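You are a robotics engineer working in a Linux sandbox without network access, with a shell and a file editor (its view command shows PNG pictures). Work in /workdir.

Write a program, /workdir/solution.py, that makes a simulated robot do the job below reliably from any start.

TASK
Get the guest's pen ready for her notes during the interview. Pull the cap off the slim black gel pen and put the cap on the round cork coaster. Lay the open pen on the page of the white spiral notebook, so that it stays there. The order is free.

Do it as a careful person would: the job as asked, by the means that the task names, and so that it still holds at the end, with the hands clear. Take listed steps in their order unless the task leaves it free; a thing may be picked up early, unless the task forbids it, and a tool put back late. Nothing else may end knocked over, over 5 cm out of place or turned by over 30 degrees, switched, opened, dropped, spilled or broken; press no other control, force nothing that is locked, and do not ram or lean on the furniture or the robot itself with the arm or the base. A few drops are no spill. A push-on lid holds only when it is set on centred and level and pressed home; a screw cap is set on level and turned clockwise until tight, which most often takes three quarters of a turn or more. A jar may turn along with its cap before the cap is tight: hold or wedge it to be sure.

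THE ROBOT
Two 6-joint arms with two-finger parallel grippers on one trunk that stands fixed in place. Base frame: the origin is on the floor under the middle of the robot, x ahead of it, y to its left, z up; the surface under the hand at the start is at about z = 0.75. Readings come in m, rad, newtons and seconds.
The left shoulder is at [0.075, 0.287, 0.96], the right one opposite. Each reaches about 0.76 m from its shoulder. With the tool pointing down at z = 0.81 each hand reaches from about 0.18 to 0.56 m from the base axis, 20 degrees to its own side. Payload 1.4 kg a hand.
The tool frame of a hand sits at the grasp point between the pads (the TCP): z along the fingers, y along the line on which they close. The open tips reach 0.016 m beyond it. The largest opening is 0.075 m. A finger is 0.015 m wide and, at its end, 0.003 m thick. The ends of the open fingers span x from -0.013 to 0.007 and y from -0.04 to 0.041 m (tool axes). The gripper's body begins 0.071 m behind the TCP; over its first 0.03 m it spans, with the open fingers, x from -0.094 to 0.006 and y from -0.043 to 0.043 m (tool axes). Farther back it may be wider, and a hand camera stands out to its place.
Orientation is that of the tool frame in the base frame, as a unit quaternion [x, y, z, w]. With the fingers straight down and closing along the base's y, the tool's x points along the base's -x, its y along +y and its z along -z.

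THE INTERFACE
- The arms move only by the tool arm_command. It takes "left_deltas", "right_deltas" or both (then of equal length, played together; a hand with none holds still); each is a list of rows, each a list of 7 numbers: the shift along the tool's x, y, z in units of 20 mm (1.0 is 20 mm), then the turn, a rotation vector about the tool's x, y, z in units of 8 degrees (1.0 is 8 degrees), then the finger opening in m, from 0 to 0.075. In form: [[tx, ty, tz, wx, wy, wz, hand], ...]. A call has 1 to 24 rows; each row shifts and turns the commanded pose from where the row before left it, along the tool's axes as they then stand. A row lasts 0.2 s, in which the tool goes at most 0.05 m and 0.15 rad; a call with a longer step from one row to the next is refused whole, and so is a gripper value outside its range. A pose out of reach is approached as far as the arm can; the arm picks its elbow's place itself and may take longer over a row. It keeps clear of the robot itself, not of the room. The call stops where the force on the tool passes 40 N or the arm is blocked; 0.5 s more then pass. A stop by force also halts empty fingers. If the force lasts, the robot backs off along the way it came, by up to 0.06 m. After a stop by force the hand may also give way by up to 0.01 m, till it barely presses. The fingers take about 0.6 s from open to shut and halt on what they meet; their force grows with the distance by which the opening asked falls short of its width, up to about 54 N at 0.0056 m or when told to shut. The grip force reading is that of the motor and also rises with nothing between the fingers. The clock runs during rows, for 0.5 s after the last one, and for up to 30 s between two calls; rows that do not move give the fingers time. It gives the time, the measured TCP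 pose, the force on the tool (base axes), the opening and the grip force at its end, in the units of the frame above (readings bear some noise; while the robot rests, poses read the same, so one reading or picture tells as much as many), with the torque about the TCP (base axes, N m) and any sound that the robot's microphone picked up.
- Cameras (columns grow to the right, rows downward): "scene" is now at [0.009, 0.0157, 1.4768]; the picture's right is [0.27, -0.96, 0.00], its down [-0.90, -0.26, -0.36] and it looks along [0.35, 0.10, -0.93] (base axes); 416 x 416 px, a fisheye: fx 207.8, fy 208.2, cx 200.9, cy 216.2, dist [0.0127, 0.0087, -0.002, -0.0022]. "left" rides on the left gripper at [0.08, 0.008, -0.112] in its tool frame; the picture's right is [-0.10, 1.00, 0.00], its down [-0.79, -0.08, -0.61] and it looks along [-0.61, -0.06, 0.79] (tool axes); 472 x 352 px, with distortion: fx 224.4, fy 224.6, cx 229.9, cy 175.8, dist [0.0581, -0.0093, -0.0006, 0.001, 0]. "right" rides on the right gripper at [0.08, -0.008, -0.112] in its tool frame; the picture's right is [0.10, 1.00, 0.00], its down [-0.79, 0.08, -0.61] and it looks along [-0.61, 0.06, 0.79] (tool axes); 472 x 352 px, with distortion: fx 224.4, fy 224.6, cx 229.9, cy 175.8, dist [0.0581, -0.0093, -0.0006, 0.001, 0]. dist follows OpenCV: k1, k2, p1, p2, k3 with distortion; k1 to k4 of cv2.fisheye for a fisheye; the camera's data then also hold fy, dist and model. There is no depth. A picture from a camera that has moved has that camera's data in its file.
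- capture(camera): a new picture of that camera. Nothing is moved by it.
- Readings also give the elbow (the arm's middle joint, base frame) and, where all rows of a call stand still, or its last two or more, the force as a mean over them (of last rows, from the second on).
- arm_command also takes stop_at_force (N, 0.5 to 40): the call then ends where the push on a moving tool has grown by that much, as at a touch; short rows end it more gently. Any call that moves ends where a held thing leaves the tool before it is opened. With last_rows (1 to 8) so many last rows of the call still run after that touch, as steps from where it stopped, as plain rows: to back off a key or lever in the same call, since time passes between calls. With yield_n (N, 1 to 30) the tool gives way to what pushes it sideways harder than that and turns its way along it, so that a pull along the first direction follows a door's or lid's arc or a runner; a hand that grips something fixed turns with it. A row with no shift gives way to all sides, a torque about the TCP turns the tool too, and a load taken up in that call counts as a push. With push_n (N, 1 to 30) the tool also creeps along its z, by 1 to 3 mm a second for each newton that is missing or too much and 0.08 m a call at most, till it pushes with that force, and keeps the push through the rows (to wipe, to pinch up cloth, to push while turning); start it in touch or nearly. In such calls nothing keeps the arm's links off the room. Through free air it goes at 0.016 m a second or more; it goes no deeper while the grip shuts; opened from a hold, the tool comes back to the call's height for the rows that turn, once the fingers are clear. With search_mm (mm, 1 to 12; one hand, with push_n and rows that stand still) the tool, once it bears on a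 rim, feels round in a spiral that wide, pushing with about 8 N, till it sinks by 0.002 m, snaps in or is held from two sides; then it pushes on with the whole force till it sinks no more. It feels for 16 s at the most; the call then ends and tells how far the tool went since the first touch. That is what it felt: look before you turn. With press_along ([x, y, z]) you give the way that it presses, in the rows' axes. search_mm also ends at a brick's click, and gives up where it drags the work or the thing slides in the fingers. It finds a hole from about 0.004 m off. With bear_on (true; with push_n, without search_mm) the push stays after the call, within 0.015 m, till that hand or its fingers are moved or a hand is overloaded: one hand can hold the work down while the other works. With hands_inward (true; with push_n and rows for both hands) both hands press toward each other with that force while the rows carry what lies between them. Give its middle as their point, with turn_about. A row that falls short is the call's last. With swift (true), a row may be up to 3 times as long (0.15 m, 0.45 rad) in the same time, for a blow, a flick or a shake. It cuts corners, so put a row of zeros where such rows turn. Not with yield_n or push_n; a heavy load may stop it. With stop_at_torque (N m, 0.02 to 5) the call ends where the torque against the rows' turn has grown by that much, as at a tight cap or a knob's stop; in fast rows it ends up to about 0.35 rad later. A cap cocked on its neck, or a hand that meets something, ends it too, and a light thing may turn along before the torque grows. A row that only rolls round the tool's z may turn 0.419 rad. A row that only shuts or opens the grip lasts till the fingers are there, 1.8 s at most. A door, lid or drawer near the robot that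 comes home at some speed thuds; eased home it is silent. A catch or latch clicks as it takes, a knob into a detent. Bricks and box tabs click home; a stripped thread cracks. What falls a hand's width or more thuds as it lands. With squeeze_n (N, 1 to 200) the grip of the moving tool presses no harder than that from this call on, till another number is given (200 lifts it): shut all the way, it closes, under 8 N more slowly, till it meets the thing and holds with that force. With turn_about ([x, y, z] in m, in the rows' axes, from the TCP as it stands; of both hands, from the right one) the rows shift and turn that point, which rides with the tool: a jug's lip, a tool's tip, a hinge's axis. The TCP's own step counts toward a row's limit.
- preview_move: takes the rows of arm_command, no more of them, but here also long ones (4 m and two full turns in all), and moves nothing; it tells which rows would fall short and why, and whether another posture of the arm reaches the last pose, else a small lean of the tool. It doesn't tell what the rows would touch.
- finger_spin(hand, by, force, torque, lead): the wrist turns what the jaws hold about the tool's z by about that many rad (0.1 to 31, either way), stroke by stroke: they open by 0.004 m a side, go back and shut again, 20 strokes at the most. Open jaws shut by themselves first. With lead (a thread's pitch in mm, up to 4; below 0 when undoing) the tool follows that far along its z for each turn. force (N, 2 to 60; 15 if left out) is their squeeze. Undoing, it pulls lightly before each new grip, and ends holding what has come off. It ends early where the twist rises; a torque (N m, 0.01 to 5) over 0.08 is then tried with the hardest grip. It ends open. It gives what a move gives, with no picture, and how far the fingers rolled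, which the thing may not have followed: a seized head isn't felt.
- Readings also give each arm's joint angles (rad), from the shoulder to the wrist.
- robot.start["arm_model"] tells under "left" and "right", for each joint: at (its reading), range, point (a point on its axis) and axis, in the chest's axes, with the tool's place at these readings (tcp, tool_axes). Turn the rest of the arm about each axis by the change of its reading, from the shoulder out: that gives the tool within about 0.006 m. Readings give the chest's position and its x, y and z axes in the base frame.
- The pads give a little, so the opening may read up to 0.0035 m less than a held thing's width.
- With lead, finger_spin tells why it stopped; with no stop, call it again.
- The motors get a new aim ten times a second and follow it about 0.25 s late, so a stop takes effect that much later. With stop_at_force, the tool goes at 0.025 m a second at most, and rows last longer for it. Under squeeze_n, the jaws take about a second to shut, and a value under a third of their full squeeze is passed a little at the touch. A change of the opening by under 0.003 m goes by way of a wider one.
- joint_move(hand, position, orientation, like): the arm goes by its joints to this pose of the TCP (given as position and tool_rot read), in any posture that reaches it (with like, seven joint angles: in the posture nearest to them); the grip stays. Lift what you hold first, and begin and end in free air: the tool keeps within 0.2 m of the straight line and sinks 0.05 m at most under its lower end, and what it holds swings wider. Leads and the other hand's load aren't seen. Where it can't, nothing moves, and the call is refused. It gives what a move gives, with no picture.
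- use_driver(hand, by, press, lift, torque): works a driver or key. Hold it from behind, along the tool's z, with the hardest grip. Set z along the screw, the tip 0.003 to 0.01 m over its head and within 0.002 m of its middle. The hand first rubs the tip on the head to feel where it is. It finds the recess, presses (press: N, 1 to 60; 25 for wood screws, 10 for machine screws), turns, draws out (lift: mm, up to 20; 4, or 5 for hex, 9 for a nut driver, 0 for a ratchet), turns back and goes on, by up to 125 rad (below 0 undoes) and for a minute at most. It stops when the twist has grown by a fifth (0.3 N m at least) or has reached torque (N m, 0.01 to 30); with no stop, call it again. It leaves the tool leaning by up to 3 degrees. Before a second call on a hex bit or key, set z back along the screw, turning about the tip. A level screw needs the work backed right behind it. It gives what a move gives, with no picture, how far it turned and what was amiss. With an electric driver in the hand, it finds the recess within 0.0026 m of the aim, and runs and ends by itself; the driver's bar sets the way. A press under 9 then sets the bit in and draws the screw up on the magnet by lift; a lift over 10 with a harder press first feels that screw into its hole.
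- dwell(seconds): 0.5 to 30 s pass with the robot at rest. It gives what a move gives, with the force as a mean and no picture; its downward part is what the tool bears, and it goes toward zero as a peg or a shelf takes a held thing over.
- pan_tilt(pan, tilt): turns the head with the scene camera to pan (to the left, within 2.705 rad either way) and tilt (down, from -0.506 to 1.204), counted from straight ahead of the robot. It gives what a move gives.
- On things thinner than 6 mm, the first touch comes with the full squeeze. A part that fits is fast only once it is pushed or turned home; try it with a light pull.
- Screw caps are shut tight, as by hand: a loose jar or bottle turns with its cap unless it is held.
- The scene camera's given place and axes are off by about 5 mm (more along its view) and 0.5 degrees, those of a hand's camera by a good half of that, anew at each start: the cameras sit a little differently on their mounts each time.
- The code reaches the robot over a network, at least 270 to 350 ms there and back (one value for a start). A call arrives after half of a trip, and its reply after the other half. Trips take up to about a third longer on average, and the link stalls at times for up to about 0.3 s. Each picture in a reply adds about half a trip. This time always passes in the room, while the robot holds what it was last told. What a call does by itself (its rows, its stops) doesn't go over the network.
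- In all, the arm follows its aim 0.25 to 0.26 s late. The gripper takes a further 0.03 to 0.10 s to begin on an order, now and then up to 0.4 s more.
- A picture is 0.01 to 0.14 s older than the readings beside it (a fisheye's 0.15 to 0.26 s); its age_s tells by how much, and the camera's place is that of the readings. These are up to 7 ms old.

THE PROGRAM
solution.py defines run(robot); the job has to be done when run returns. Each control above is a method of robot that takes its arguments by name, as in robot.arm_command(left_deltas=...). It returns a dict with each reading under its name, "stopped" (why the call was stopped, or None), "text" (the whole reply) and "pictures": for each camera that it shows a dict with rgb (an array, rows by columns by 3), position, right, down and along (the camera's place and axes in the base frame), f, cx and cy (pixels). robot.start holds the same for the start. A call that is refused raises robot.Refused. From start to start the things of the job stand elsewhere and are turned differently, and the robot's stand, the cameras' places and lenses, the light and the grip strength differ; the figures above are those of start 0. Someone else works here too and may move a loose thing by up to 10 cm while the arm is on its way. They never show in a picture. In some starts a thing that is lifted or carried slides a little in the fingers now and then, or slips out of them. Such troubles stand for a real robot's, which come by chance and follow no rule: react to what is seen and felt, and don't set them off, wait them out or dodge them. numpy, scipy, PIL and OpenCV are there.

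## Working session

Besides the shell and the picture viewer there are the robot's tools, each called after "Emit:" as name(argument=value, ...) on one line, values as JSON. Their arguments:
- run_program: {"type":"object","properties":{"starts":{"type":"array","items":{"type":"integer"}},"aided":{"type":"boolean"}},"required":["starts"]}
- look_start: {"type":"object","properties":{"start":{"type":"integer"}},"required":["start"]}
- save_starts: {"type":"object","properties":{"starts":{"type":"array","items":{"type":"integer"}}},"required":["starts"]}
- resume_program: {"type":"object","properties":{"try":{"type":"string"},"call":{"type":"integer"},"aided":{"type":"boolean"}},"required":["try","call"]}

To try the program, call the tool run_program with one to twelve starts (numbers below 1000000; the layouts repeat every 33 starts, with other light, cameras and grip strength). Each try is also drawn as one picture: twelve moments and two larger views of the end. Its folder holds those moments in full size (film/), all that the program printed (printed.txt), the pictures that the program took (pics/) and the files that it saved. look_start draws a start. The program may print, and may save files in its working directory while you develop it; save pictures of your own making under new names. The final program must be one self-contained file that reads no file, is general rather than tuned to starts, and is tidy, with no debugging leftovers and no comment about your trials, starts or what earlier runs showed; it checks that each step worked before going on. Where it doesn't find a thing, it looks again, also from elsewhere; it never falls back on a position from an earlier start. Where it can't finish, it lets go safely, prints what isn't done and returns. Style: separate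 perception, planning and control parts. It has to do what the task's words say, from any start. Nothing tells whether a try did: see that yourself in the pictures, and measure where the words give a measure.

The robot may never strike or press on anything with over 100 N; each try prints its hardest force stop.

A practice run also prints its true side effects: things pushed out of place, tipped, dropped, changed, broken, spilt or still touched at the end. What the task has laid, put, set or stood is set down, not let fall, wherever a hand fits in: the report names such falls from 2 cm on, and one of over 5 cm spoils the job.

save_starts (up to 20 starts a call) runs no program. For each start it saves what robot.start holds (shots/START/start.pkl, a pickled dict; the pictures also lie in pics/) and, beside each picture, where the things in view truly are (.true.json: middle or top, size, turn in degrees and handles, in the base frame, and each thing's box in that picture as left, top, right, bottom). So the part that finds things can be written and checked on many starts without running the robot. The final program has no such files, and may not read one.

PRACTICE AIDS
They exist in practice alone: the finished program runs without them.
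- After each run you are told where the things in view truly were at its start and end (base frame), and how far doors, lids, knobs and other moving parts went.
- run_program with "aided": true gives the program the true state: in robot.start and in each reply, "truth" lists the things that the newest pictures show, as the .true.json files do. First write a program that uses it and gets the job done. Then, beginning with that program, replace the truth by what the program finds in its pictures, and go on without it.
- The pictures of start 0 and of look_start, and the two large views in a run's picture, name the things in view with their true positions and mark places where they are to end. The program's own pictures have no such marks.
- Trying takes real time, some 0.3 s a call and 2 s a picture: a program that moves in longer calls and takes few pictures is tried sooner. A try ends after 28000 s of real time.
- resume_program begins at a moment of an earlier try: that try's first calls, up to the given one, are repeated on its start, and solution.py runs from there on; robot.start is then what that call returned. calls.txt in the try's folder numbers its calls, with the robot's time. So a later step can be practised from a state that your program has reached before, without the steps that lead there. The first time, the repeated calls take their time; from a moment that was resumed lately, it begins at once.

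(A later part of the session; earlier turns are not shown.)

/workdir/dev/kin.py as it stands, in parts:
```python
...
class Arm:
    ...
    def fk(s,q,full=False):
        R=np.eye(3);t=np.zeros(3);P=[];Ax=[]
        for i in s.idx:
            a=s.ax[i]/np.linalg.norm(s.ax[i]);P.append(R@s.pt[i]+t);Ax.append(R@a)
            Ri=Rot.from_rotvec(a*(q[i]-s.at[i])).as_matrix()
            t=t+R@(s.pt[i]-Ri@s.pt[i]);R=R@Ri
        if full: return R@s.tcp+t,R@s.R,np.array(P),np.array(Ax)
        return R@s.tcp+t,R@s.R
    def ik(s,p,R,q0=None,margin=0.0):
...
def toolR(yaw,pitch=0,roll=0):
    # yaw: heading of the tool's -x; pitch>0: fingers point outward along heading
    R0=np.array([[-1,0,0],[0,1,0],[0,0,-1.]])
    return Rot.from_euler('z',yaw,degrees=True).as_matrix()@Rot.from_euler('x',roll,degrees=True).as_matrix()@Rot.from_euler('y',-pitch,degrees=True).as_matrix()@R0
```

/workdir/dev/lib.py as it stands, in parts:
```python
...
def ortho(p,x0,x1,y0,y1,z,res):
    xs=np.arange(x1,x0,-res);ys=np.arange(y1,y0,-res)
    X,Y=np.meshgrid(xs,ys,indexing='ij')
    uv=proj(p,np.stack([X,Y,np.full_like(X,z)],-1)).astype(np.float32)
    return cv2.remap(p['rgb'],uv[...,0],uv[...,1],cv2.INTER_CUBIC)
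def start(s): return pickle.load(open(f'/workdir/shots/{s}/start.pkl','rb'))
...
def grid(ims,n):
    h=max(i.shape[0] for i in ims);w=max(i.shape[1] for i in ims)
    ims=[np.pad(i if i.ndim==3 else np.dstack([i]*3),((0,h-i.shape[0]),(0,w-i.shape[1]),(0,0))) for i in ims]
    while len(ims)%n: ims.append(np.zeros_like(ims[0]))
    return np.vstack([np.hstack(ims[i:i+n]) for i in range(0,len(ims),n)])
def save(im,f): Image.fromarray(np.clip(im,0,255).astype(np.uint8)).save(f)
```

```bash
cd /workdir; ls -R runs/003_start0; head -c 4500 runs/003_start0/printed.txt; cat runs/003_start0/calls.txt; cd dev; python3 -c "
from lib import *
ims=[cv2.resize(np.array(Image.open(f).convert('RGB')),None,fx=2,fy=2,interpolation=cv2.INTER_CUBIC) for f in sorted(glob.glob('/workdir/runs/003_start0/pics/*.png'))[-4:]]
save(grid(ims,2),'/workdir/m.png')"
```

```text
runs/003_start0:
calls.txt
film
film.png
pics
printed.txt
solution.py

runs/003_start0/film:
00_0s.png
01_0s.png
02_6s.png
03_6s.png
04_6s.png
05_13s.png
06_13s.png
07_19s.png
08_19s.png
09_19s.png
10_19s.png
11_19s.png

runs/003_start0/pics:
000_left.json
000_left.png
000_right.json
000_right.png
000_scene.json
000_scene.png
007_right.json
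007_right.png
014_left.json
014_left.png
015_right.json
015_right.png
016_scene.json
016_scene.png
/workdir/runs/003_start0 ['Refused', 'start']
[{'name': 'gel pen', 'centre': [0.52, -0.089, 0.755], 'size': [0.012, 0.012, 0.116], 'yaw': -120.0, 'tilt': 90, 'foot_top_z': [0.748, 0.763]}, {'name': 'coaster', 'centre': [0.545, -0.235, 0.753], 'size': [0.1, 0.1, 0.006], 'yaw': 139.0, 'tilt': 0, 'foot_top_z': [0.75, 0.756]}, {'name': 'spiral notebook', 'centre': [0.651, 0.077, 0.761], 'size': [0.236, 0.296, 0.023], 'yaw': 45.0, 'tilt': 0, 'foot_top_z': [0.75, 0.773]}, {'name': 'lid', 'centre': [0.29, -0.38, 0.96], 'size': [0.032, 0.032, 0.013], 'yaw': 20.0, 'tilt': 0, 'foot_top_z': [0.953, 0.966]}, {'name': 'water bottle', 'centre': [0.29, -0.38, 0.856], 'size': [0.064, 0.064, 0.213], 'yaw': 20.0, 'tilt': 0, 'foot_top_z': [0.75, 0.963]}, {'name': 'pen cap', 'centre': [0.582, -0.126, 0.756], 'size': [0.014, 0.012, 0.028], 'yaw': -120.0, 'tilt': 90, 'foot_top_z': [0.748, 0.764]}, {'name': 'tall glass', 'centre': [0.36, -0.48, 0.825], 'size': [0.064, 0.062, 0.15], 'yaw': 0.0, 'tilt': 0, 'foot_top_z': [0.75, 0.9]}]
time: 1.6
left_position: [0.2559, 0.0985, 1.0066]
left_tool_rot: [0.002, 1.0, 0.002, 0.003]
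left_wrist_force: [0.4, 0.7, -0.9]
left_wrist_torque: [-0.01, 0.0, 0.02]
left_finger_gap: 0.0751
left_finger_force: 0.0
left_joint angles: [0.703, 0.161, 0.0, 1.545, 1.435, 1.578, 0.7]
left_elbow: [0.1071, 0.2598, 1.2211]
right_position: [0.2936, -0.1567, 0.9874]
right_tool_rot: [-0.001, 1.0, 0.004, -0.001]
right_wrist_force: [0.7, -0.2, -0.6]
right_wrist_torque: [0.02, 0.02, -0.03]
right_finger_gap: 0.0751
right_finger_force: 0.1
right_joint angles: [0.471, 0.15, 0.0, 1.635, 1.353, 1.562, 0.469]
right_elbow: [0.1131, -0.2728, 1.221]
chest position: [-0.0, 0.0001, 0.9601]
chest axes: [[1.0, 0.0, 0.0], [0.0, 1.0, 0.0], [0.0, 0.0, 1.0]]
head pan, tilt: [-0.25, 1.002] ['stopped', 'text', 'time', 'left_position', 'left_tool_rot', 'left_wrist_force', 'left_wrist_torque', 'left_finger_gap', 'left_finger_force', 'left_joint angles', 'left_elbow', 'right_position', 'right_tool_rot', 'right_wrist_force', 'right_wrist_torque', 'right_finger_gap', 'right_finger_force', 'right_joint angles', 'right_elbow', 'chest position', 'chest axes', 'head pan, tilt', 'truth', 'pictures']
right hand would fall short: row 7, 8, 9, 10, 11, 12, 13, 14 (row 7: joint 4 at its end (1 is at the shoulder); short by 0.007 m and 0.0 rad; no clear posture reaches the last pose from here)
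go right [ 0.482 -0.096  0.906] err [-0.0019  0.0027  0.0062] [ 0.4645 -0.4804  0.5654] None 4.4 [-11.5, -4.7, -1.9] [] 1.26
time: 4.4
left_position: [0.2559, 0.0985, 1.0066]
left_tool_rot: [0.002, 1.0, 0.002, 0.003]
left_wrist_force: [0.3, 1.0, -0.5]
left_wrist_torque: [-0.03, 0.01, 0.01]
left_finger_gap: 0.0751
left_finger_force: 0.1
left_joint angles: [0.703, 0.161, 0.0, 1.545, 1.435, 1.578, 0.7]
left_elbow: [0.1071, 0.2598, 1.2211]
right_position: [0.4801, -0.0933, 0.9122]
right_tool_rot: [0.254, 0.967, 0.005, 0.003]
right_wrist_force: [-11.5, -4.7, -1.9]
right_wrist_torque: [0.05, -0.07, 0.05]
right_finger_gap: 0.0751
right_finger_force: 0.2
right_joint angles: [0.382, 1.025, 0.0, 0.564, 1.541, 1.567, 0.897]
right_elbow: [0.288, -0.2079, 1.0971]
right joints allow a turn about the tool's z of: [1.047, 0.0]
chest position: [-0.0, 0.0001, 0.9601]
chest axes: [[1.0, 0.0, 0.0], [0.0, 1.0, 0.0], [0.0, 0.0, 1.0]]
head pan, tilt: [-0.25, 1.002] ['stopped', 'text', 'time', 'left_position', 'left_tool_rot', 'left_wrist_force', 'left_wrist_torque', 'left_finger_gap', 'left_finger_force', 'left_joint angles', 'left_elbow', 'right_position', 'right_tool_rot', 'right_wrist_force', 'right_wrist_torque', 'right_finger_gap', 'right_finger_force', 'right_joint angles', 'right_elbow', "right joints allow a turn about the tool's z of", 'chest position', 'chest axes', 'head pan, tilt', 'truth', 'pictures']
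go right [ 0.482 -0.096  0.906] err [-0.0018  0.0027  0.0063] [ 0.4645 -0.4804  0.5654] None 5.5 [-7.1, -1.8, -1.7] [] 0.53
go right [ 0.482 -0.096  0.906] err [-0.0018  0.0027  0.0063] [ 0.4645 -0.4804  0.5654] None 6.6 [-5.8, -2.5, -1.0] [] 0.94
taken ['stopped', 'text', 'taken', 'truth', 'pictures']
go right [ 0.582 -0.126  0.836] err [0.0012 0.0065 0.008 ] [ 0.8329 -0.8214  0.1838] None 8.9 [4.7, 2.5, 1.9] [] 1.09
go right [ 0.582 -0.126  0.796] err [0.0022 0.0055 0.0091] [ 0.7984 -1.0433  0.0885] None 10.2 [4.8, 2.3, 0.8] [] 0.65
go left [0.42 0.02 0.9 ] err [-0.0018  0.0039  0.0053] [-0.0959 -0.1997  0.1018] None 13.1 [-5.7, 3.1, 0.5] [] 1.49
go right [ 0.45 -0.15  0.9 ] err [ 0.01 1.6 s pan_tilt
2 1.9 s preview_move
3 4.4 s arm_command
4 5.5 s arm_command
5 6.6 s arm_command
6 6.9 s capture
7 8.9 s arm_command
8 10.2 s arm_command
9 13.1 s arm_command
10 15.2 s arm_command
11 17.1 s arm_command
12 17.4 s capture
13 18.1 s capture
14 18.6 s capture
```

View /workdir/runs/003_start0/film.png

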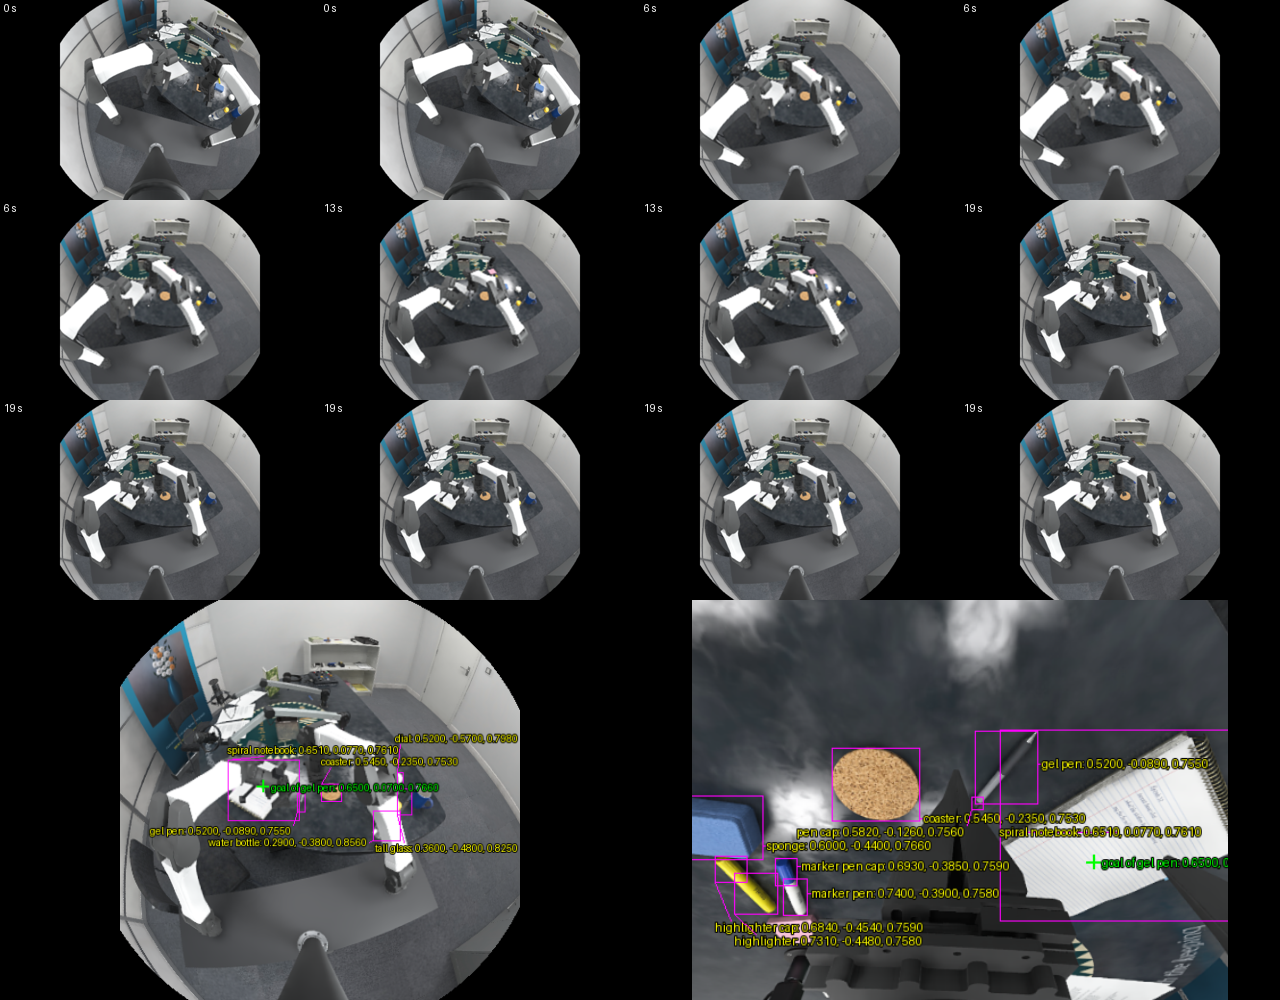

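View /workdir/m.png

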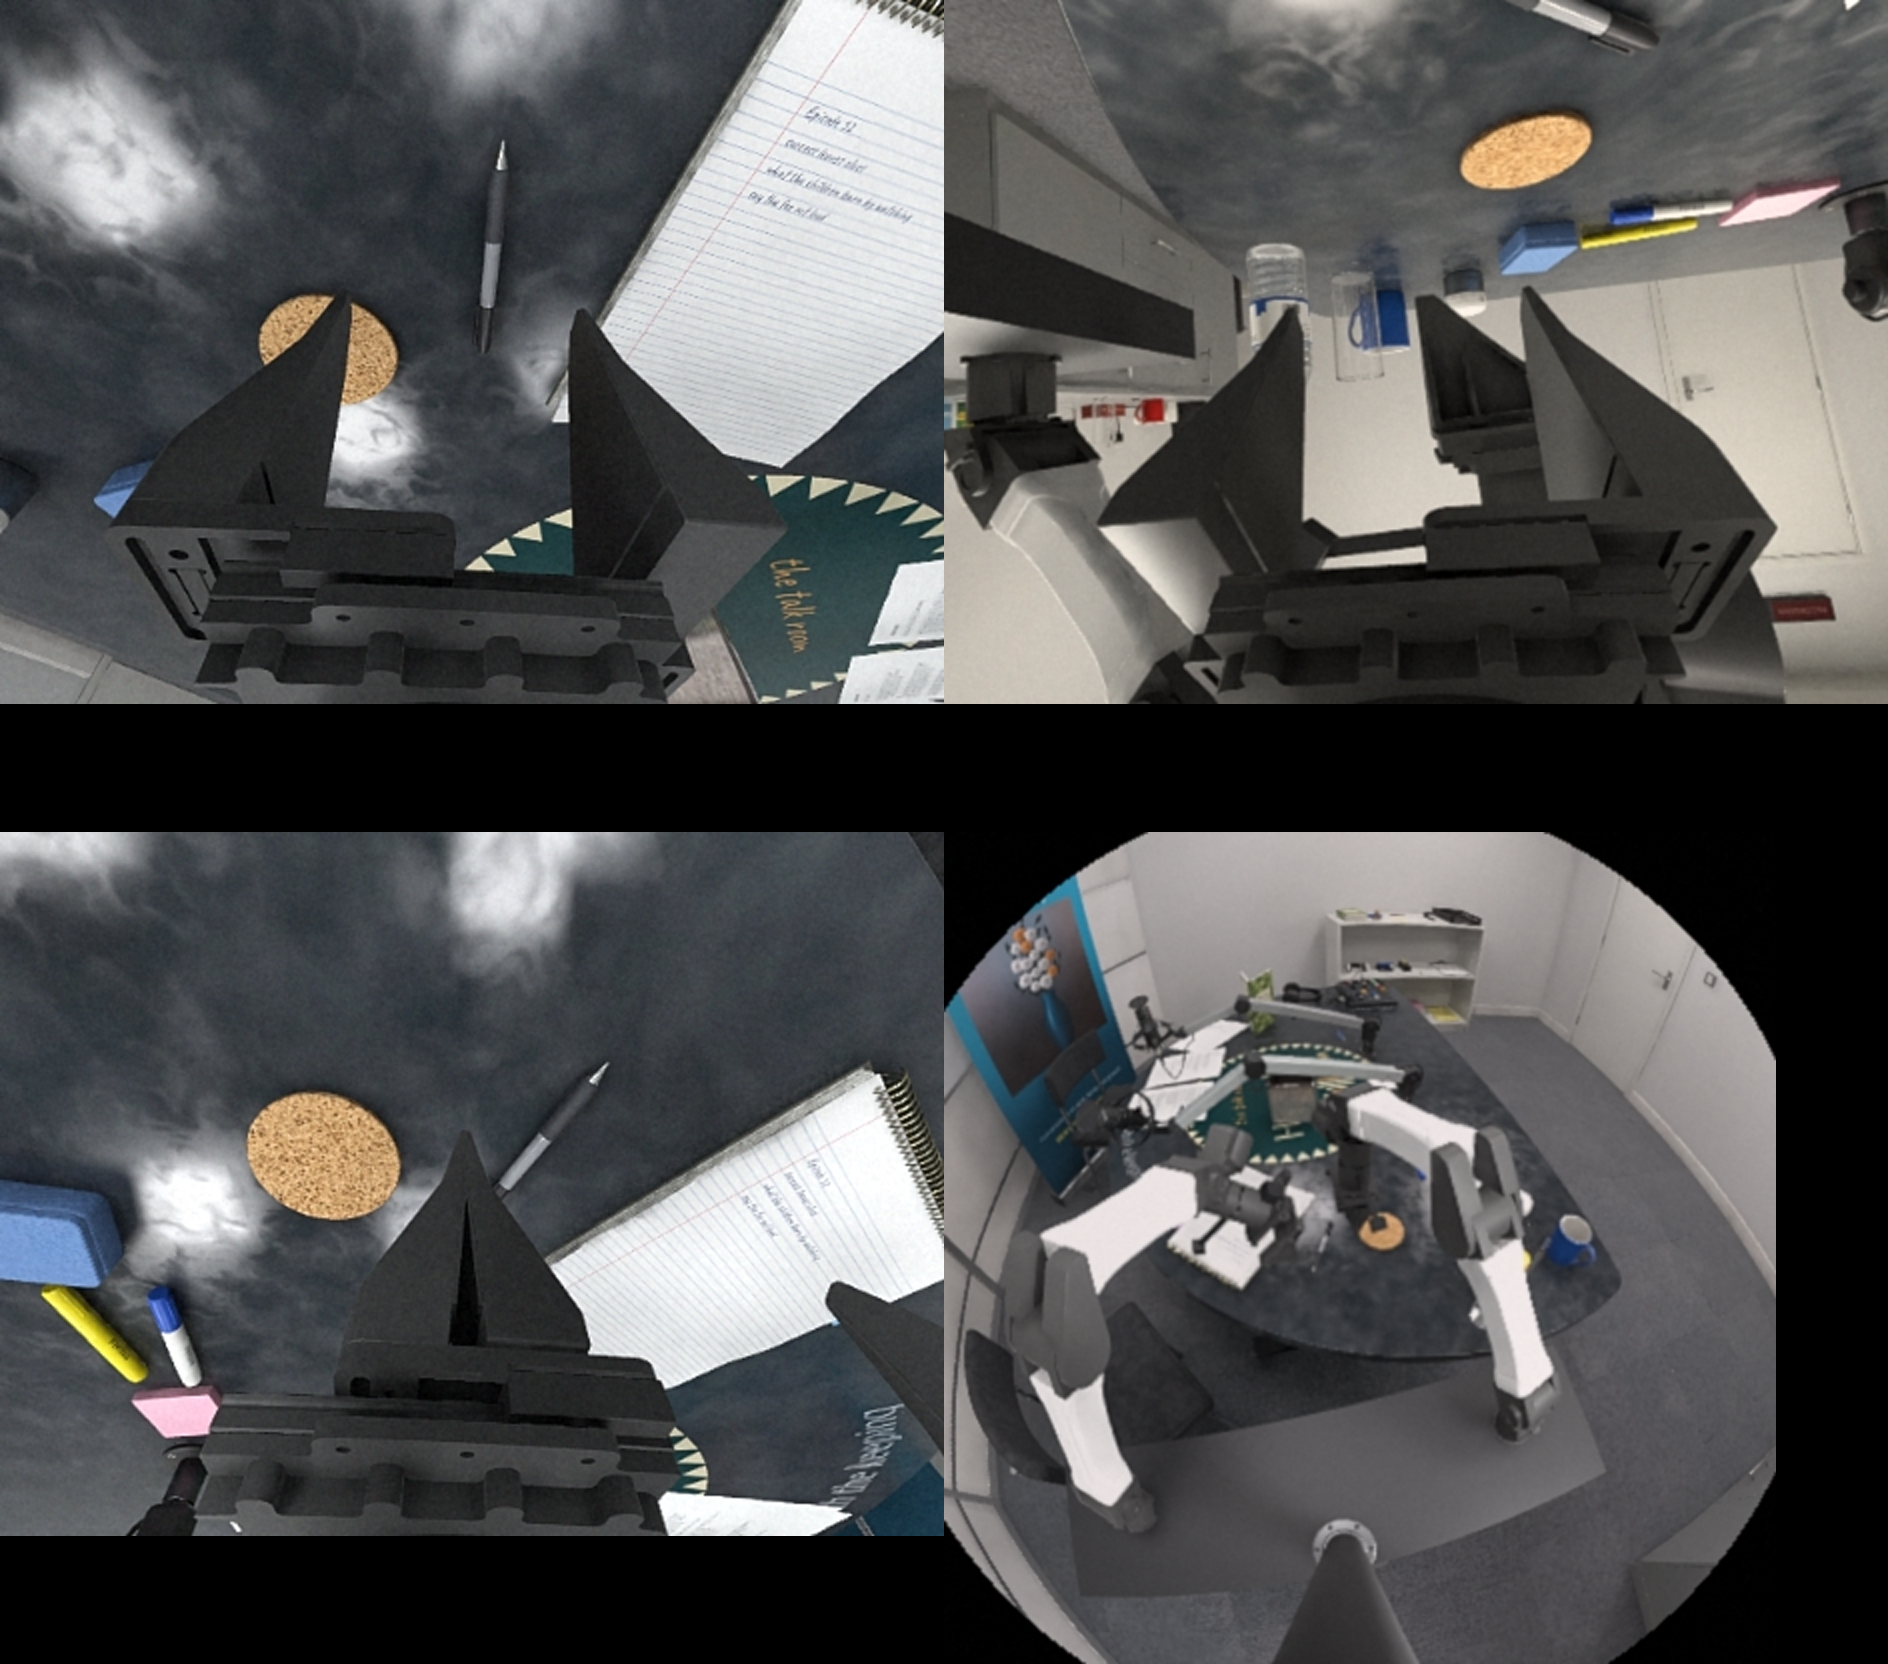

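```bash
cd /workdir; cat > dev/exp.py <<'E'
import sys; sys.path.insert(0,'/workdir/dev')
from kin import *
np.set_printoptions(precision=4,suppress=True,linewidth=200)
def rows(p0,R0,p1,R1,g,step=.03,turn=.12):
    w=Rot.from_matrix(R0.T@R1).as_rotvec()
    n=int(max(1,np.ceil(max(np.linalg.norm(p1-p0)/step,np.linalg.norm(w)/turn))))
    out=[];R=R0
    for i in range(n):
        out.append([*(R.T@(p1-p0)/n/.02),*(np.degrees(w/n)/8),g]);R=R@Rot.from_rotvec(w/n).as_matrix()
    return [[float(v) for v in r] for r in out]
class X:
    def __init__(s,robot):
        s.robot=robot;st=s.r=robot.start;s.log=[]
        s.cmd={k:s.pose(k) for k in ['left','right']}
        s.A={k:Arm(st if 'arm_model' in st else start(0),k) for k in s.cmd}; s.g={k:.075 for k in s.cmd}
        s.T={}; s.upd(st)
    def upd(s,r):
        for t in r.get('truth') or []: s.T[t['name']]=t
    def pose(s,k): return np.array(s.r[k+'_position']),Rot.from_quat(s.r[k+'_tool_rot']).as_matrix()
    def go(s,k,p=None,R=None,g=None,step=.03,turn=.12,tag='',quiet=False,**kw):
        p=s.cmd[k][0] if p is None else np.array(p,float); R=s.cmd[k][1] if R is None else R
        if g is not None: s.g[k]=g
        rr=rows(*s.cmd[k],p,R,s.g[k],step,turn)
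        for i in range(0,len(rr),24):
            r=s.r=s.robot.arm_command(**{k+'_deltas':rr[i:i+24]},**kw)
        s.cmd[k]=(p,R);s.upd(r)
        s.log.append(dict(k=k,p=p,R=R,r=r,tag=tag))
        if not quiet: print(tag,k,p,'err',np.array(r[k+'_position'])-p,np.degrees(Rot.from_matrix(s.pose(k)[1]@R.T).as_rotvec()).round(1),r['stopped'],r['time'],r[k+'_wrist_force'],r[k+'_finger_gap'],r[k+'_finger_force'],[l for l in r['text'].split('\n') if not l.startswith(('left','right','chest','head','time'))])
        return r
    def exact(s,k,p,R,n=3,**kw):
        p=np.array(p,float);s.go(k,p,R,**kw)
        for i in range(n):
            pm,Rm=s.pose(k)
            if np.linalg.norm(pm-p)<.001:break
            s.go(k,s.cmd[k][0]+p-pm,R@Rm.T@s.cmd[k][1],quiet=True)
        print('   exact',s.pose(k)[0]-p)
    def cap(s,c,tag=''):
        r=s.robot.capture(camera=c);s.upd(r);s.log.append(dict(cam=c,pic=r['pictures'][c],truth=r.get('truth'),r=s.r,tag=tag));return r['pictures'][c]
    def save(s): pickle.dump(s.log,open('log.pkl','wb'))
E
cat > solution.py <<'E'
import sys; sys.path.insert(0,'/workdir/dev')
from exp import *
def run(robot):
    x=X(robot);rng=np.random.default_rng(0)
    pen=np.array(x.T['gel pen']['centre'])
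    x.go('left',[.3,.2,.98],toolR(0,0))
    for k,c in [('right',[.47,-.15,.86]),('left',[.45,.05,.87])]:
        p=np.array(c);a=np.array([-30,20,0.])
        x.go(k,p,toolR(*a))
        for i in range(30):
            sc=[.04,.01,.004][i%3]
            p=(np.array(c) if i%3==0 else p)+rng.uniform(-1,1,3)*sc
            a=(np.array([-30,20,0.]) if i%3==0 else a)+rng.uniform(-1,1,3)*sc*300
            x.go(k,p,toolR(*a),quiet=True,tag='rnd')
        if k=='right':
            p=pen+[0,-.06,.04];R=toolR(-30,25)
            x.go(k,p,R,.03,tag='touch')
            for i in range(22):
                p=p-[0,0,.0025];x.go(k,p,R,tag='touch')
            x.go(k,p+[0,0,.06])
            x.go(k,p,step=.004,stop_at_force=6,tag='stopf')
            x.go(k,tag='still')
            x.go(k,p+[0,0,.06],tag='up')
            x.go(k,[.35,-.2,.95],toolR(0,0))
    x.save()
E
```

```text
(no output)
```

Emit:
run_program(starts=[1,2], aided=true)

```text
start 1: the program ran to its end; ended at 111 s after 91 calls; force stops 0; side effects: none; picture: runs/004_start1/film.png
truly, at the start (base frame, m): gel pen middle [0.47, -0.089, 0.755], turned -120.0 degrees; coaster middle [0.613, -0.278, 0.753], turned 98.0 degrees; spiral notebook middle [0.601, 0.077, 0.761], turned 45.0 degrees; lid middle [0.24, -0.38, 0.96], turned 19.0 degrees; water bottle middle [0.24, -0.38, 0.856], turned 19.0 degrees; pen cap middle [0.532, -0.126, 0.756], turned -120.0 degrees; tall glass middle [0.31, -0.48, 0.825], turned 0.0 degrees; sponge middle [0.55, -0.44, 0.766]
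truly, at the end (base frame, m): gel pen middle [0.47, -0.089, 0.755], turned -120.0 degrees; coaster middle [0.613, -0.278, 0.753], turned 98.0 degrees; spiral notebook middle [0.601, 0.077, 0.761], turned 45.0 degrees; lid middle [0.24, -0.38, 0.96], turned 19.0 degrees; pen cap middle [0.532, -0.126, 0.756], turned -120.0 degrees; water bottle middle [0.24, -0.38, 0.856], turned 19.0 degrees; tall glass middle [0.31, -0.48, 0.825], turned 0.0 degrees; sponge middle [0.55, -0.44, 0.766]; guest boom forearm middle [0.831, 0.101, 0.947], turned to -0.0 degrees (shut 0.0, open 45.0); guest shock mount middle [0.802, 0.272, 0.954], turned to -0.0 degrees (shut 0.0, open 20.0); guest microphone middle [0.786, 0.294, 0.982], turned -28.0 degrees; guest pop screen middle [0.716, 0.331, 1.06], turned to -0.0 degrees (shut 0.0, open 150.0); marker pen cap middle [0.643, -0.385, 0.759], turned 85.0 degrees; guest microphone lead middle [0.871, 0.187, 0.892]; dial middle [0.47, -0.57, 0.798], turned to 0.0 degrees (shut 0.0, open 355.0); guest microphone plug middle [0.861, 0.254, 0.905], turned -28.0 degrees
truly, parts that move: guest pop screen turns from 0 (shut) to 150 (open) degrees: -0 at the start, -0 to -0 on the way, -0 at the end; guest boom arm turns from 0 (shut) to 45 (open) degrees: -0 at the start, -0 to -0 on the way, -0 at the end; guest boom forearm turns from 0 (shut) to 45 (open) degrees: -0 at the start, -0 to -0 on the way, -0 at the end; guest shock mount turns from 0 (shut) to 20 (open) degrees: -0 at the start, -0 to -0 on the way, -0 at the end; dial turns from 0 (shut) to 355 (open) degrees: 0 at the start, 0 to 0 on the way, 0 at the end
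1 []
touch right [ 0.47   -0.149   0.7675] err [0.001  0.0009 0.0054] [ 0.7 -0.3 -0.3] None 52.2 [0.8, -0.4, 1.9] 0.0301 0.1 []
touch right [ 0.47  -0.149  0.765] err [0.001  0.0006 0.0049] [ 0.8 -0.4 -0.2] None 53.3 [-0.5, -1.3, 1.7] 0.0301 0.1 []
touch right [ 0.47   -0.149   0.7625] err [0.0011 0.001  0.0053] [ 0.8 -0.5 -0.3] None 54.3 [0.1, 0.0, 2.0] 0.0301 0.2 []
touch right [ 0.47  -0.149  0.76 ] err [0.0013 0.001  0.0048] [ 0.7 -0.3 -0.2] None 55.3 [-0.9, -1.4, 2.9] 0.0301 0.1 []
touch right [ 0.47   -0.149   0.7575] err [0.0013 0.0009 0.0072] [ 0.7 -0.3 -0.2] None 56.4 [-2.1, 0.0, 4.5] 0.0301 0.1 []
touch right [ 0.47  -0.149  0.755] err [0.0013 0.0009 0.0096] [ 0.7 -0.3 -0.2] None 57.4 [-1.9, -1.0, 4.9] 0.0301 0.3 []
touch right [ 0.47   -0.149   0.7525] err [0.0013 0.0009 0.012 ] [ 0.7 -0.4 -0.2] None 58.4 [-2.2, -1.1, 6.0] 0.0301 0.5 []
touch right [ 0.47  -0.149  0.75 ] err [0.0013 0.0008 0.0143] [ 0.6 -0.4 -0.3] None 59.5 [-3.7, -2.1, 7.7] 0.0301 0.7 []
touch right [ 0.47   -0.149   0.7475] err [0.0012 0.0009 0.0168] [ 0.2 -0.5 -0.2] None 60.5 [-2.5, -0.9, 8.0] 0.0301 0.7 []
touch right [ 0.47  -0.149  0.745] err [0.0012 0.0002 0.0191] [ 0.1 -0.5 -0.1] None 61.5 [-3.7, -0.5, 9.2] 0.0301 0.7 []
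touch right [ 0.47   -0.149   0.7425] err [0.0012 0.0003 0.0215] [ 0.1 -0.5  0. ] None 62.6 [-5.1, -2.2, 11.4] 0.0301 0.6 []
touch right [ 0.47  -0.149  0.74 ] err [0.0013 0.0001 0.0237] [-0.4 -0.7  0.2] None 63.6 [-6.3, -1.7, 12.5] 0.0301 0.5 []
 right [ 0.47  -0.149  0.8  ] err [-0.0059 -0.0027 -0.0062] [-1.   0.8  0.2] None 64.8 [0.9, -0.3, -3.7] 0.0301 0.0 []
stopf right [ 0.47  -0.149  0.74 ] err [0.0024 0.0011 0.0248] [-0.3 -0.9  0.2] stopped in row 13 (right hand): the force on the tool changed by as much as was asked; the commanded pose now lies on the row's line, as far along as the tool got 68.3 [0.2, 0.4, -1.1] 0.0301 0.1 ["stopped in row 13 (right hand): the force on the tool changed by as much as was asked; the commanded pose now lies on the row's line, as far along as the tool got"]
still right [ 0.47  -0.149  0.74 ] err [0.0024 0.0011 0.0248] [-0.3 -0.9  0.2] None 69.3 [-0.4, 0.4, 0.3] 0.0301 0.0 []
up right [ 0.47  -0.149  0.8  ] err [-0.0018  0.      0.0178] [-0.6 -0.1  0.2] None 70.6 [0.1, -0.8, -3.2] 0.0301 0.0 []
 right [ 0.35 -0.2   0.95] err [-0.0007  0.0013  0.0196] [-0.8 -0.2  0. ] None 73.0 [-4.3, -1.1, -3.9] 0.0301 0.1 []
 left [0.45 0.05 0.87] err [-0.0026  0.0034 -0.0001] [0.3 0.2 0.5] None 75.5 [1.3, -0.7, 0.6] 0.0749 0.1 []

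start 2: the program ran to its end; ended at 119 s after 91 calls; force stops 0; side effects: none; picture: runs/004_start2/film.png
truly, at the start (base frame, m): gel pen middle [0.52, -0.189, 0.755], turned -120.0 degrees; coaster middle [0.659, -0.335, 0.753], turned 16.0 degrees; spiral notebook middle [0.651, -0.023, 0.761], turned 45.0 degrees; lid middle [0.29, -0.48, 0.96], turned 20.0 degrees; water bottle middle [0.29, -0.48, 0.856], turned 20.0 degrees; pen cap middle [0.582, -0.226, 0.756], turned -120.0 degrees; tall glass middle [0.36, -0.58, 0.825], turned 0.0 degrees
truly, at the end (base frame, m): gel pen middle [0.52, -0.189, 0.755], turned -120.0 degrees; coaster middle [0.659, -0.335, 0.753], turned 16.0 degrees; spiral notebook middle [0.651, -0.023, 0.761], turned 45.0 degrees; water bottle middle [0.29, -0.48, 0.856], turned 20.0 degrees; pen cap middle [0.582, -0.226, 0.756], turned -120.0 degrees; guest pop screen middle [0.766, 0.231, 1.06], turned to -0.0 degrees (shut 0.0, open 150.0); guest microphone middle [0.836, 0.194, 0.982], turned -28.0 degrees; tall glass middle [0.36, -0.58, 0.825], turned 0.0 degrees; guest shock mount middle [0.852, 0.172, 0.954], turned to -0.0 degrees (shut 0.0, open 20.0); guest boom forearm middle [0.881, 0.001, 0.947], turned to -0.0 degrees (shut 0.0, open 45.0)
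truly, parts that move: guest boom forearm turns from 0 (shut) to 45 (open) degrees: -0 at the start, -0 to -0 on the way, -0 at the end; guest boom arm turns from 0 (shut) to 45 (open) degrees: -0 at the start, -0 to -0 on the way, -0 at the end; guest pop screen turns from 0 (shut) to 150 (open) degrees: -0 at the start, -0 to -0 on the way, -0 at the end; guest shock mount turns from 0 (shut) to 20 (open) degrees: -0 at the start, -0 to -0 on the way, -0 at the end
, 2.0] 0.0306 0.0 []
touch right [ 0.52   -0.249   0.7675] err [0.002  0.0025 0.0057] [ 0.7 -0.6  0. ] None 56.3 [0.1, 0.1, 2.6] 0.0306 0.1 []
touch right [ 0.52  -0.249  0.765] err [0.0024 0.0024 0.0054] [ 0.7 -0.6  0. ] None 57.5 [0.0, 0.2, 1.3] 0.0306 0.0 []
touch right [ 0.52   -0.249   0.7625] err [0.0027 0.0024 0.0056] [ 0.8 -0.6  0. ] None 58.5 [-1.3, 0.2, 2.0] 0.0306 0.0 []
touch right [ 0.52  -0.249  0.76 ] err [0.002  0.0023 0.0056] [ 0.7 -0.6  0. ] None 59.6 [-0.3, 0.5, 1.3] 0.0306 0.1 []
touch right [ 0.52   -0.249   0.7575] err [0.0019 0.002  0.0075] [ 0.7 -0.6  0. ] None 60.8 [-1.2, 0.6, 3.0] 0.0306 0.0 []
touch right [ 0.52  -0.249  0.755] err [0.0019 0.002  0.0099] [ 0.7 -0.6  0. ] None 61.9 [-1.6, 1.2, 4.9] 0.0306 0.0 []
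touch right [ 0.52   -0.249   0.7525] err [0.0019 0.002  0.0122] [ 0.7 -0.6  0. ] None 63.0 [-1.7, 0.4, 6.1] 0.0304 0.1 []
touch right [ 0.52  -0.249  0.75 ] err [0.0019 0.002  0.0146] [ 0.7 -0.6  0. ] None 64.1 [-3.2, -0.1, 6.5] 0.0304 0.1 []
touch right [ 0.52   -0.249   0.7475] err [0.0019 0.002  0.017 ] [ 0.7 -0.6  0. ] None 65.2 [-3.6, 1.0, 8.2] 0.0304 0.1 []
touch right [ 0.52  -0.249  0.745] err [0.002  0.0018 0.0195] [ 0.7 -0.5  0.2] None 66.5 [0.8, 2.1, 8.5] 0.0304 0.0 []
touch right [ 0.52   -0.249   0.7425] err [0.002  0.002  0.0219] [ 0.8 -0.5  0.3] None 67.6 [-3.2, 0.6, 9.0] 0.0304 0.1 []
touch right [ 0.52  -0.249  0.74 ] err [0.002  0.0019 0.0242] [ 0.7 -0.5  0.3] None 68.7 [-2.6, -0.3, 11.9] 0.0302 0.0 []
 right [ 0.52  -0.249  0.8  ] err [-0.007   0.0002 -0.01  ] [0.3 1.4 0.3] None 70.0 [-0.3, 0.7, -2.6] 0.0306 0.0 []
stopf right [ 0.52  -0.249  0.74 ] err [0.0013 0.0032 0.0256] [ 0.7 -0.5  0.4] stopped in row 13 (right hand): the force on the tool changed by as much as was asked; the commanded pose now lies on the row's line, as far along as the tool got 73.6 [0.3, 0.0, 0.5] 0.0306 0.1 ["stopped in row 13 (right hand): the force on the tool changed by as much as was asked; the commanded pose now lies on the row's line, as far along as the tool got"]
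still right [ 0.52  -0.249  0.74 ] err [0.0013 0.0032 0.0256] [ 0.7 -0.5  0.4] None 74.7 [-0.1, 0.7, 1.1] 0.0306 0.1 []
up right [ 0.52  -0.249  0.8  ] err [-0.001   0.0024  0.0178] [ 0.6 -0.   0.5] None 76.0 [0.5, -0.3, -2.2] 0.0306 0.2 []
 right [ 0.35 -0.2   0.95] err [-0.0001 -0.0024  0.018 ] [-0.2  0.2 -0.1] None 78.6 [3.8, 0.6, -0.8] 0.0306 0.0 []
 left [0.45 0.05 0.87] err [-0.0009  0.0037  0.0008] [0.4 0.1 0.7] None 81.1 [-8.0, 6.3, -0.2] 0.075 0.1 []
```

```bash
cd /workdir/dev; cat > fr.py <<'E'
from kin import *
np.set_printoptions(precision=1,suppress=True,linewidth=200)
for s in [1,2]:
    L=pickle.load(open(f'/workdir/runs/004_start{s}/log.pkl','rb'));st=start(s)
    for k in ['right','left']:
        A=Arm(st,k);prev=None;D=[];E=[]
        for e in L:
            if e['k']!=k: continue
            r=e['r'];q=np.array(r[k+'_joint angles'])
            q,_=A.ik(np.array(r[k+'_position']),Rot.from_quat(r[k+'_tool_rot']).as_matrix(),q)
            qc,_=A.ik(e['p'],e['R'],q)
            if prev is not None and e['tag']=='rnd': D.append((q-prev)[A.idx]*1000);E.append((qc-q)[A.idx]*1000)
            prev=q
        D=np.array(D);E=np.array(E)
        print(s,k)
        for j in range(6):
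            f=lambda m:'%6.1f+-%4.1f(%2d)'%(E[m,j].mean(),E[m,j].std(),m.sum()) if m.any() else ' '*16
            print(j,f(D[:,j]<-40),f((D[:,j]<-3)&(D[:,j]>-40)),f(abs(D[:,j])<3),f((D[:,j]>3)&(D[:,j]<40)),f(D[:,j]>40))
E
python3 fr.py
```

```text
1 right
0   -4.5+- 0.2( 2)   -2.4+- 2.6( 8)   -0.5+- 2.6( 7)    2.9+- 2.4( 9)    1.5+- 0.9( 4)
1   -9.1+- 4.9( 4)   -8.3+- 5.6( 5)    2.6+- 9.5(13)    7.7+- 3.2( 3)   11.9+- 1.4( 5)
2  -11.7+- 4.7( 5)   -9.5+- 4.1( 8)   -7.6+- 5.8( 5)    3.7+- 5.8( 5)    7.6+- 8.0( 7)
3   -6.9+- 6.2( 9)   -4.8+- 4.4( 7)   -2.7+- 8.5( 2)    4.0+- 3.9( 6)    4.3+- 2.7( 6)
4   -6.5+- 4.5( 4)   -7.4+- 2.8( 9)   -6.2+- 4.5( 4)    5.2+- 2.9( 9)    4.2+- 2.6( 4)
5   -6.7+- 2.9( 7)   -4.9+- 2.3( 8)    1.1+- 2.6( 5)    3.3+- 3.2( 5)    5.4+- 4.4( 5)
1 left
0   -1.8+- 2.0( 3)   -2.7+- 1.3( 9)    1.8+- 2.0( 6)    3.3+- 1.6( 9)    3.9+- 0.4( 3)
1  -16.0+- 5.4( 4)   -9.7+- 9.2( 5)   -2.2+- 6.0( 9)    9.5+- 6.4( 5)   12.7+- 4.3( 7)
2  -21.0+- 9.6( 8)  -18.0+- 5.9( 6)  -15.4+- 0.0( 1)   -7.9+-11.0( 7)    1.0+- 6.4( 8)
3   -1.6+- 5.9( 6)   -0.0+- 7.5( 7)                     6.9+- 7.6( 9)   12.2+- 8.7( 8)
4   -9.3+- 4.3( 6)   -7.8+- 1.7( 5)   -1.2+- 3.6( 6)    3.6+- 2.2( 8)    3.2+- 1.4( 5)
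5   -7.2+- 1.0( 7)   -5.3+- 2.2( 6)    1.6+- 3.9( 6)    4.5+- 3.4( 5)    5.2+- 2.8( 6)
2 right
0   -3.7+- 1.8( 2)   -4.9+- 2.4( 7)   -0.6+- 1.5(10)    2.3+- 0.9( 7)    1.6+- 1.1( 4)
1  -10.3+- 3.9( 4)  -12.8+- 4.0( 3)    0.3+- 8.1(13)   11.3+- 2.5( 5)   14.5+- 1.9( 5)
2   -9.8+- 6.0( 6)   -6.1+- 5.9( 7)   -5.4+- 2.8( 6)    3.4+- 3.0( 4)    4.8+- 3.3( 7)
3   -6.2+- 4.5( 9)   -4.4+- 1.2( 5)   -8.1+- 5.5( 4)    2.1+- 1.7( 6)    4.9+- 3.3( 6)
4   -5.3+- 3.1( 6)   -7.5+- 2.8( 8)   -2.2+- 3.6( 4)    5.3+- 1.8( 8)    5.3+- 2.0( 4)
5   -7.2+- 2.4( 7)   -6.4+- 1.9( 7)    1.4+- 3.7( 7)    6.6+- 0.9( 4)    4.4+- 2.2( 5)
2 left
0   -1.2+- 0.5( 3)   -1.4+- 1.6( 9)    2.1+- 1.7( 6)    3.7+- 1.3( 9)    4.2+- 0.3( 3)
1  -19.1+- 0.8( 3)  -14.6+- 8.6( 7)   -9.4+- 8.2( 9)    1.9+- 8.6( 5)    7.0+- 2.5( 6)
2   -4.2+- 2.9( 7)   -3.8+- 4.9( 6)   -2.0+- 4.8( 6)    7.1+- 1.5( 2)    6.3+- 3.0( 9)
3   -1.9+- 2.1( 6)   -6.0+- 3.4( 6)   -1.7+- 1.9( 2)    6.7+- 3.9( 9)    3.3+- 4.2( 7)
4  -13.3+- 1.4( 6)  -12.5+- 3.4( 5)   -5.0+- 2.3( 5)   -2.9+- 2.7( 9)   -0.1+- 1.6( 5)
5   -4.1+- 2.7( 8)   -6.6+- 1.1( 4)   -0.1+- 3.5( 6)    4.4+- 2.3( 6)    5.9+- 2.5( 6)
```

```bash
cd /workdir/dev; python3 -c "
from kin import *
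np.set_printoptions(precision=2,suppress=True,linewidth=200)
st=start(0);A={k:Arm(st,k) for k in ['left','right']}
for c in [(.5,-.05),(.52,-.08),(.48,-.08)]:
 for psi in [20,0,-20,-40]:
  for rr,rl in [(45,45),(35,55)]:
   out=[]
   d=np.array([np.cos(np.radians(psi)),np.sin(np.radians(psi)),0])
   for k,p,R in [('right',np.array([*c,.80]),toolR(psi,15,rr)),('right',np.array([*c,.80]),toolR(psi,32,rr)),('left',np.array([*c,.80])-.075*d,toolR(psi,25,-rl))]:
    q,e=A[k].ik(p,R);m=np.minimum(q-A[k].rng[:,0],A[k].rng[:,1]-q)[A[k].idx]
    out.append('%s e%.3f m%.2f j%d w%s'%(k[0],e,m.min(),m.argmin(),A[k].fk(q,True)[2][3]))
   print(c,psi,rr,rl,*out)
d=start(30)
im=ortho(d['pictures']['scene'],0.1,1.0,-.7,.4,.75,.00125).copy()
for x in np.arange(.2,1,.1): 
  for y in np.arange(-.6,.4,.1): cv2.circle(im,(int((.4-y)/.00125),int((1-x)/.00125)),3 if abs(y)<.01 or abs(x-.5)<.01 else 1,(255,0,0),-1)
save(im,'/workdir/m.png')
"
```

```text
(0.5, -0.05) 20 45 45 r e0.000 m0.76 j4 w[ 0.52 -0.17  0.99] r e0.000 m0.85 j4 w[ 0.45 -0.19  0.97] l e0.000 m0.82 j5 w[0.32 0.06 0.97]
(0.5, -0.05) 20 35 55 r e0.000 m0.87 j3 w[ 0.51 -0.15  1.01] r e0.000 m1.01 j4 w[ 0.44 -0.17  0.99] l e0.000 m0.77 j5 w[0.31 0.09 0.94]
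(0.5, -0.05) 0 45 45 r e0.000 m0.91 j4 w[ 0.46 -0.18  0.98] r e0.000 m1.09 j2 w[ 0.4  -0.18  0.96] l e0.000 m1.07 j2 w[0.35 0.1  0.97]
(0.5, -0.05) 0 35 55 r e0.000 m1.08 j4 w[ 0.47 -0.16  1.01] r e0.000 m1.16 j2 w[ 0.4  -0.16  0.99] l e0.000 m0.89 j3 w[0.34 0.12 0.94]
(0.5, -0.05) -20 45 45 r e0.000 m1.12 j5 w[ 0.41 -0.18  0.98] r e0.000 m0.95 j2 w[ 0.36 -0.17  0.96] l e0.000 m0.92 j4 w[0.4  0.12 0.98]
(0.5, -0.05) -20 35 55 r e0.000 m1.18 j5 w[ 0.43 -0.16  1.  ] r e0.000 m1.06 j2 w[ 0.37 -0.14  0.99] l e0.000 m0.76 j4 w[0.4  0.14 0.95]
(0.5, -0.05) -40 45 45 r e0.000 m0.81 j5 w[ 0.37 -0.16  0.97] r e0.000 m0.74 j5 w[ 0.34 -0.14  0.96] l e0.000 m0.71 j4 w[0.47 0.12 0.99]
(0.5, -0.05) -40 35 55 r e0.000 m0.84 j5 w[ 0.4  -0.14  1.  ] r e0.000 m0.77 j5 w[ 0.36 -0.12  0.99] l e0.000 m0.54 j4 w[0.49 0.13 0.97]
(0.52, -0.08) 20 45 45 r e0.000 m0.74 j4 w[ 0.54 -0.2   0.99] r e0.000 m0.80 j4 w[ 0.47 -0.22  0.98] l e0.000 m0.81 j5 w[0.34 0.04 0.97]
(0.52, -0.08) 20 35 55 r e0.000 m0.77 j3 w[ 0.54 -0.18  1.01] r e0.000 m0.97 j4 w[ 0.46 -0.2   1.  ] l e0.000 m0.76 j5 w[0.33 0.06 0.94]
(0.52, -0.08) 0 45 45 r e0.000 m0.87 j4 w[ 0.48 -0.21  0.99] r e0.000 m1.07 j4 w[ 0.42 -0.21  0.97] l e0.000 m1.12 j5 w[0.37 0.07 0.97]
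(0.52, -0.08) 0 35 55 r e0.000 m1.05 j4 w[ 0.49 -0.19  1.01] r e0.000 m1.21 j2 w[ 0.42 -0.19  0.99] l e0.000 m0.97 j3 w[0.36 0.09 0.94]
(0.52, -0.08) -20 45 45 r e0.000 m1.10 j4 w[ 0.43 -0.21  0.98] r e0.000 m0.98 j2 w[ 0.38 -0.19  0.96] l e0.000 m0.94 j4 w[0.42 0.09 0.98]
(0.52, -0.08) -20 35 55 r e0.000 m1.24 j4 w[ 0.45 -0.18  1.  ] r e0.000 m1.09 j2 w[ 0.39 -0.17  0.99] l e0.000 m0.79 j4 w[0.42 0.11 0.95]
(0.52, -0.08) -40 45 45 r e0.000 m0.87 j5 w[ 0.39 -0.19  0.97] r e0.000 m0.80 j5 w[ 0.35 -0.16  0.96] l e0.000 m0.72 j4 w[0.49 0.09 0.99]
(0.52, -0.08) -40 35 55 r e0.000 m0.91 j5 w[ 0.41 -0.17  1.  ] r e0.000 m0.84 j5 w[ 0.37 -0.14  0.99] l e0.000 m0.55 j4 w[0.5  0.1  0.97]
(0.48, -0.08) 20 45 45 r e0.000 m0.75 j4 w[ 0.5  -0.2   0.99] r e0.000 m0.81 j4 w[ 0.43 -0.22  0.98] l e0.000 m0.77 j5 w[0.3  0.04 0.97]
(0.48, -0.08) 20 35 55 r e0.000 m0.93 j4 w[ 0.49 -0.18  1.01] r e0.000 m0.98 j4 w[ 0.42 -0.2   1.  ] l e0.000 m0.72 j5 w[0.29 0.06 0.94]
(0.48, -0.08) 0 45 45 r e0.000 m0.88 j4 w[ 0.44 -0.21  0.99] r e0.000 m0.95 j2 w[ 0.38 -0.21  0.97] l e0.000 m1.07 j2 w[0.33 0.08 0.97]
(0.48, -0.08) 0 35 55 r e0.000 m1.06 j4 w[ 0.45 -0.19  1.01] r e0.000 m1.01 j2 w[ 0.38 -0.19  0.99] l e0.000 m0.87 j3 w[0.33 0.1  0.94]
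(0.48, -0.08) -20 45 45 r e0.000 m1.03 j2 w[ 0.39 -0.21  0.98] r e0.000 m0.81 j2 w[ 0.34 -0.19  0.96] l e0.000 m0.97 j4 w[0.38 0.09 0.98]
(0.48, -0.08) -20 35 55 r e0.000 m1.14 j2 w[ 0.41 -0.19  1.  ] r e0.000 m0.91 j2 w[ 0.35 -0.17  0.99] l e0.000 m0.82 j4 w[0.38 0.11 0.95]
(0.48, -0.08) -40 45 45 r e0.000 m0.85 j5 w[ 0.35 -0.19  0.97] r e0.000 m0.77 j5 w[ 0.32 -0.16  0.96] l e0.000 m0.74 j4 w[0.45 0.09 0.99]
(0.48, -0.08) -40 35 55 r e0.000 m0.88 j5 w[ 0.37 -0.17  1.  ] r e0.000 m0.80 j5 w[ 0.34 -0.14  0.99] l e0.000 m0.57 j4 w[0.46 0.11 0.96]
```

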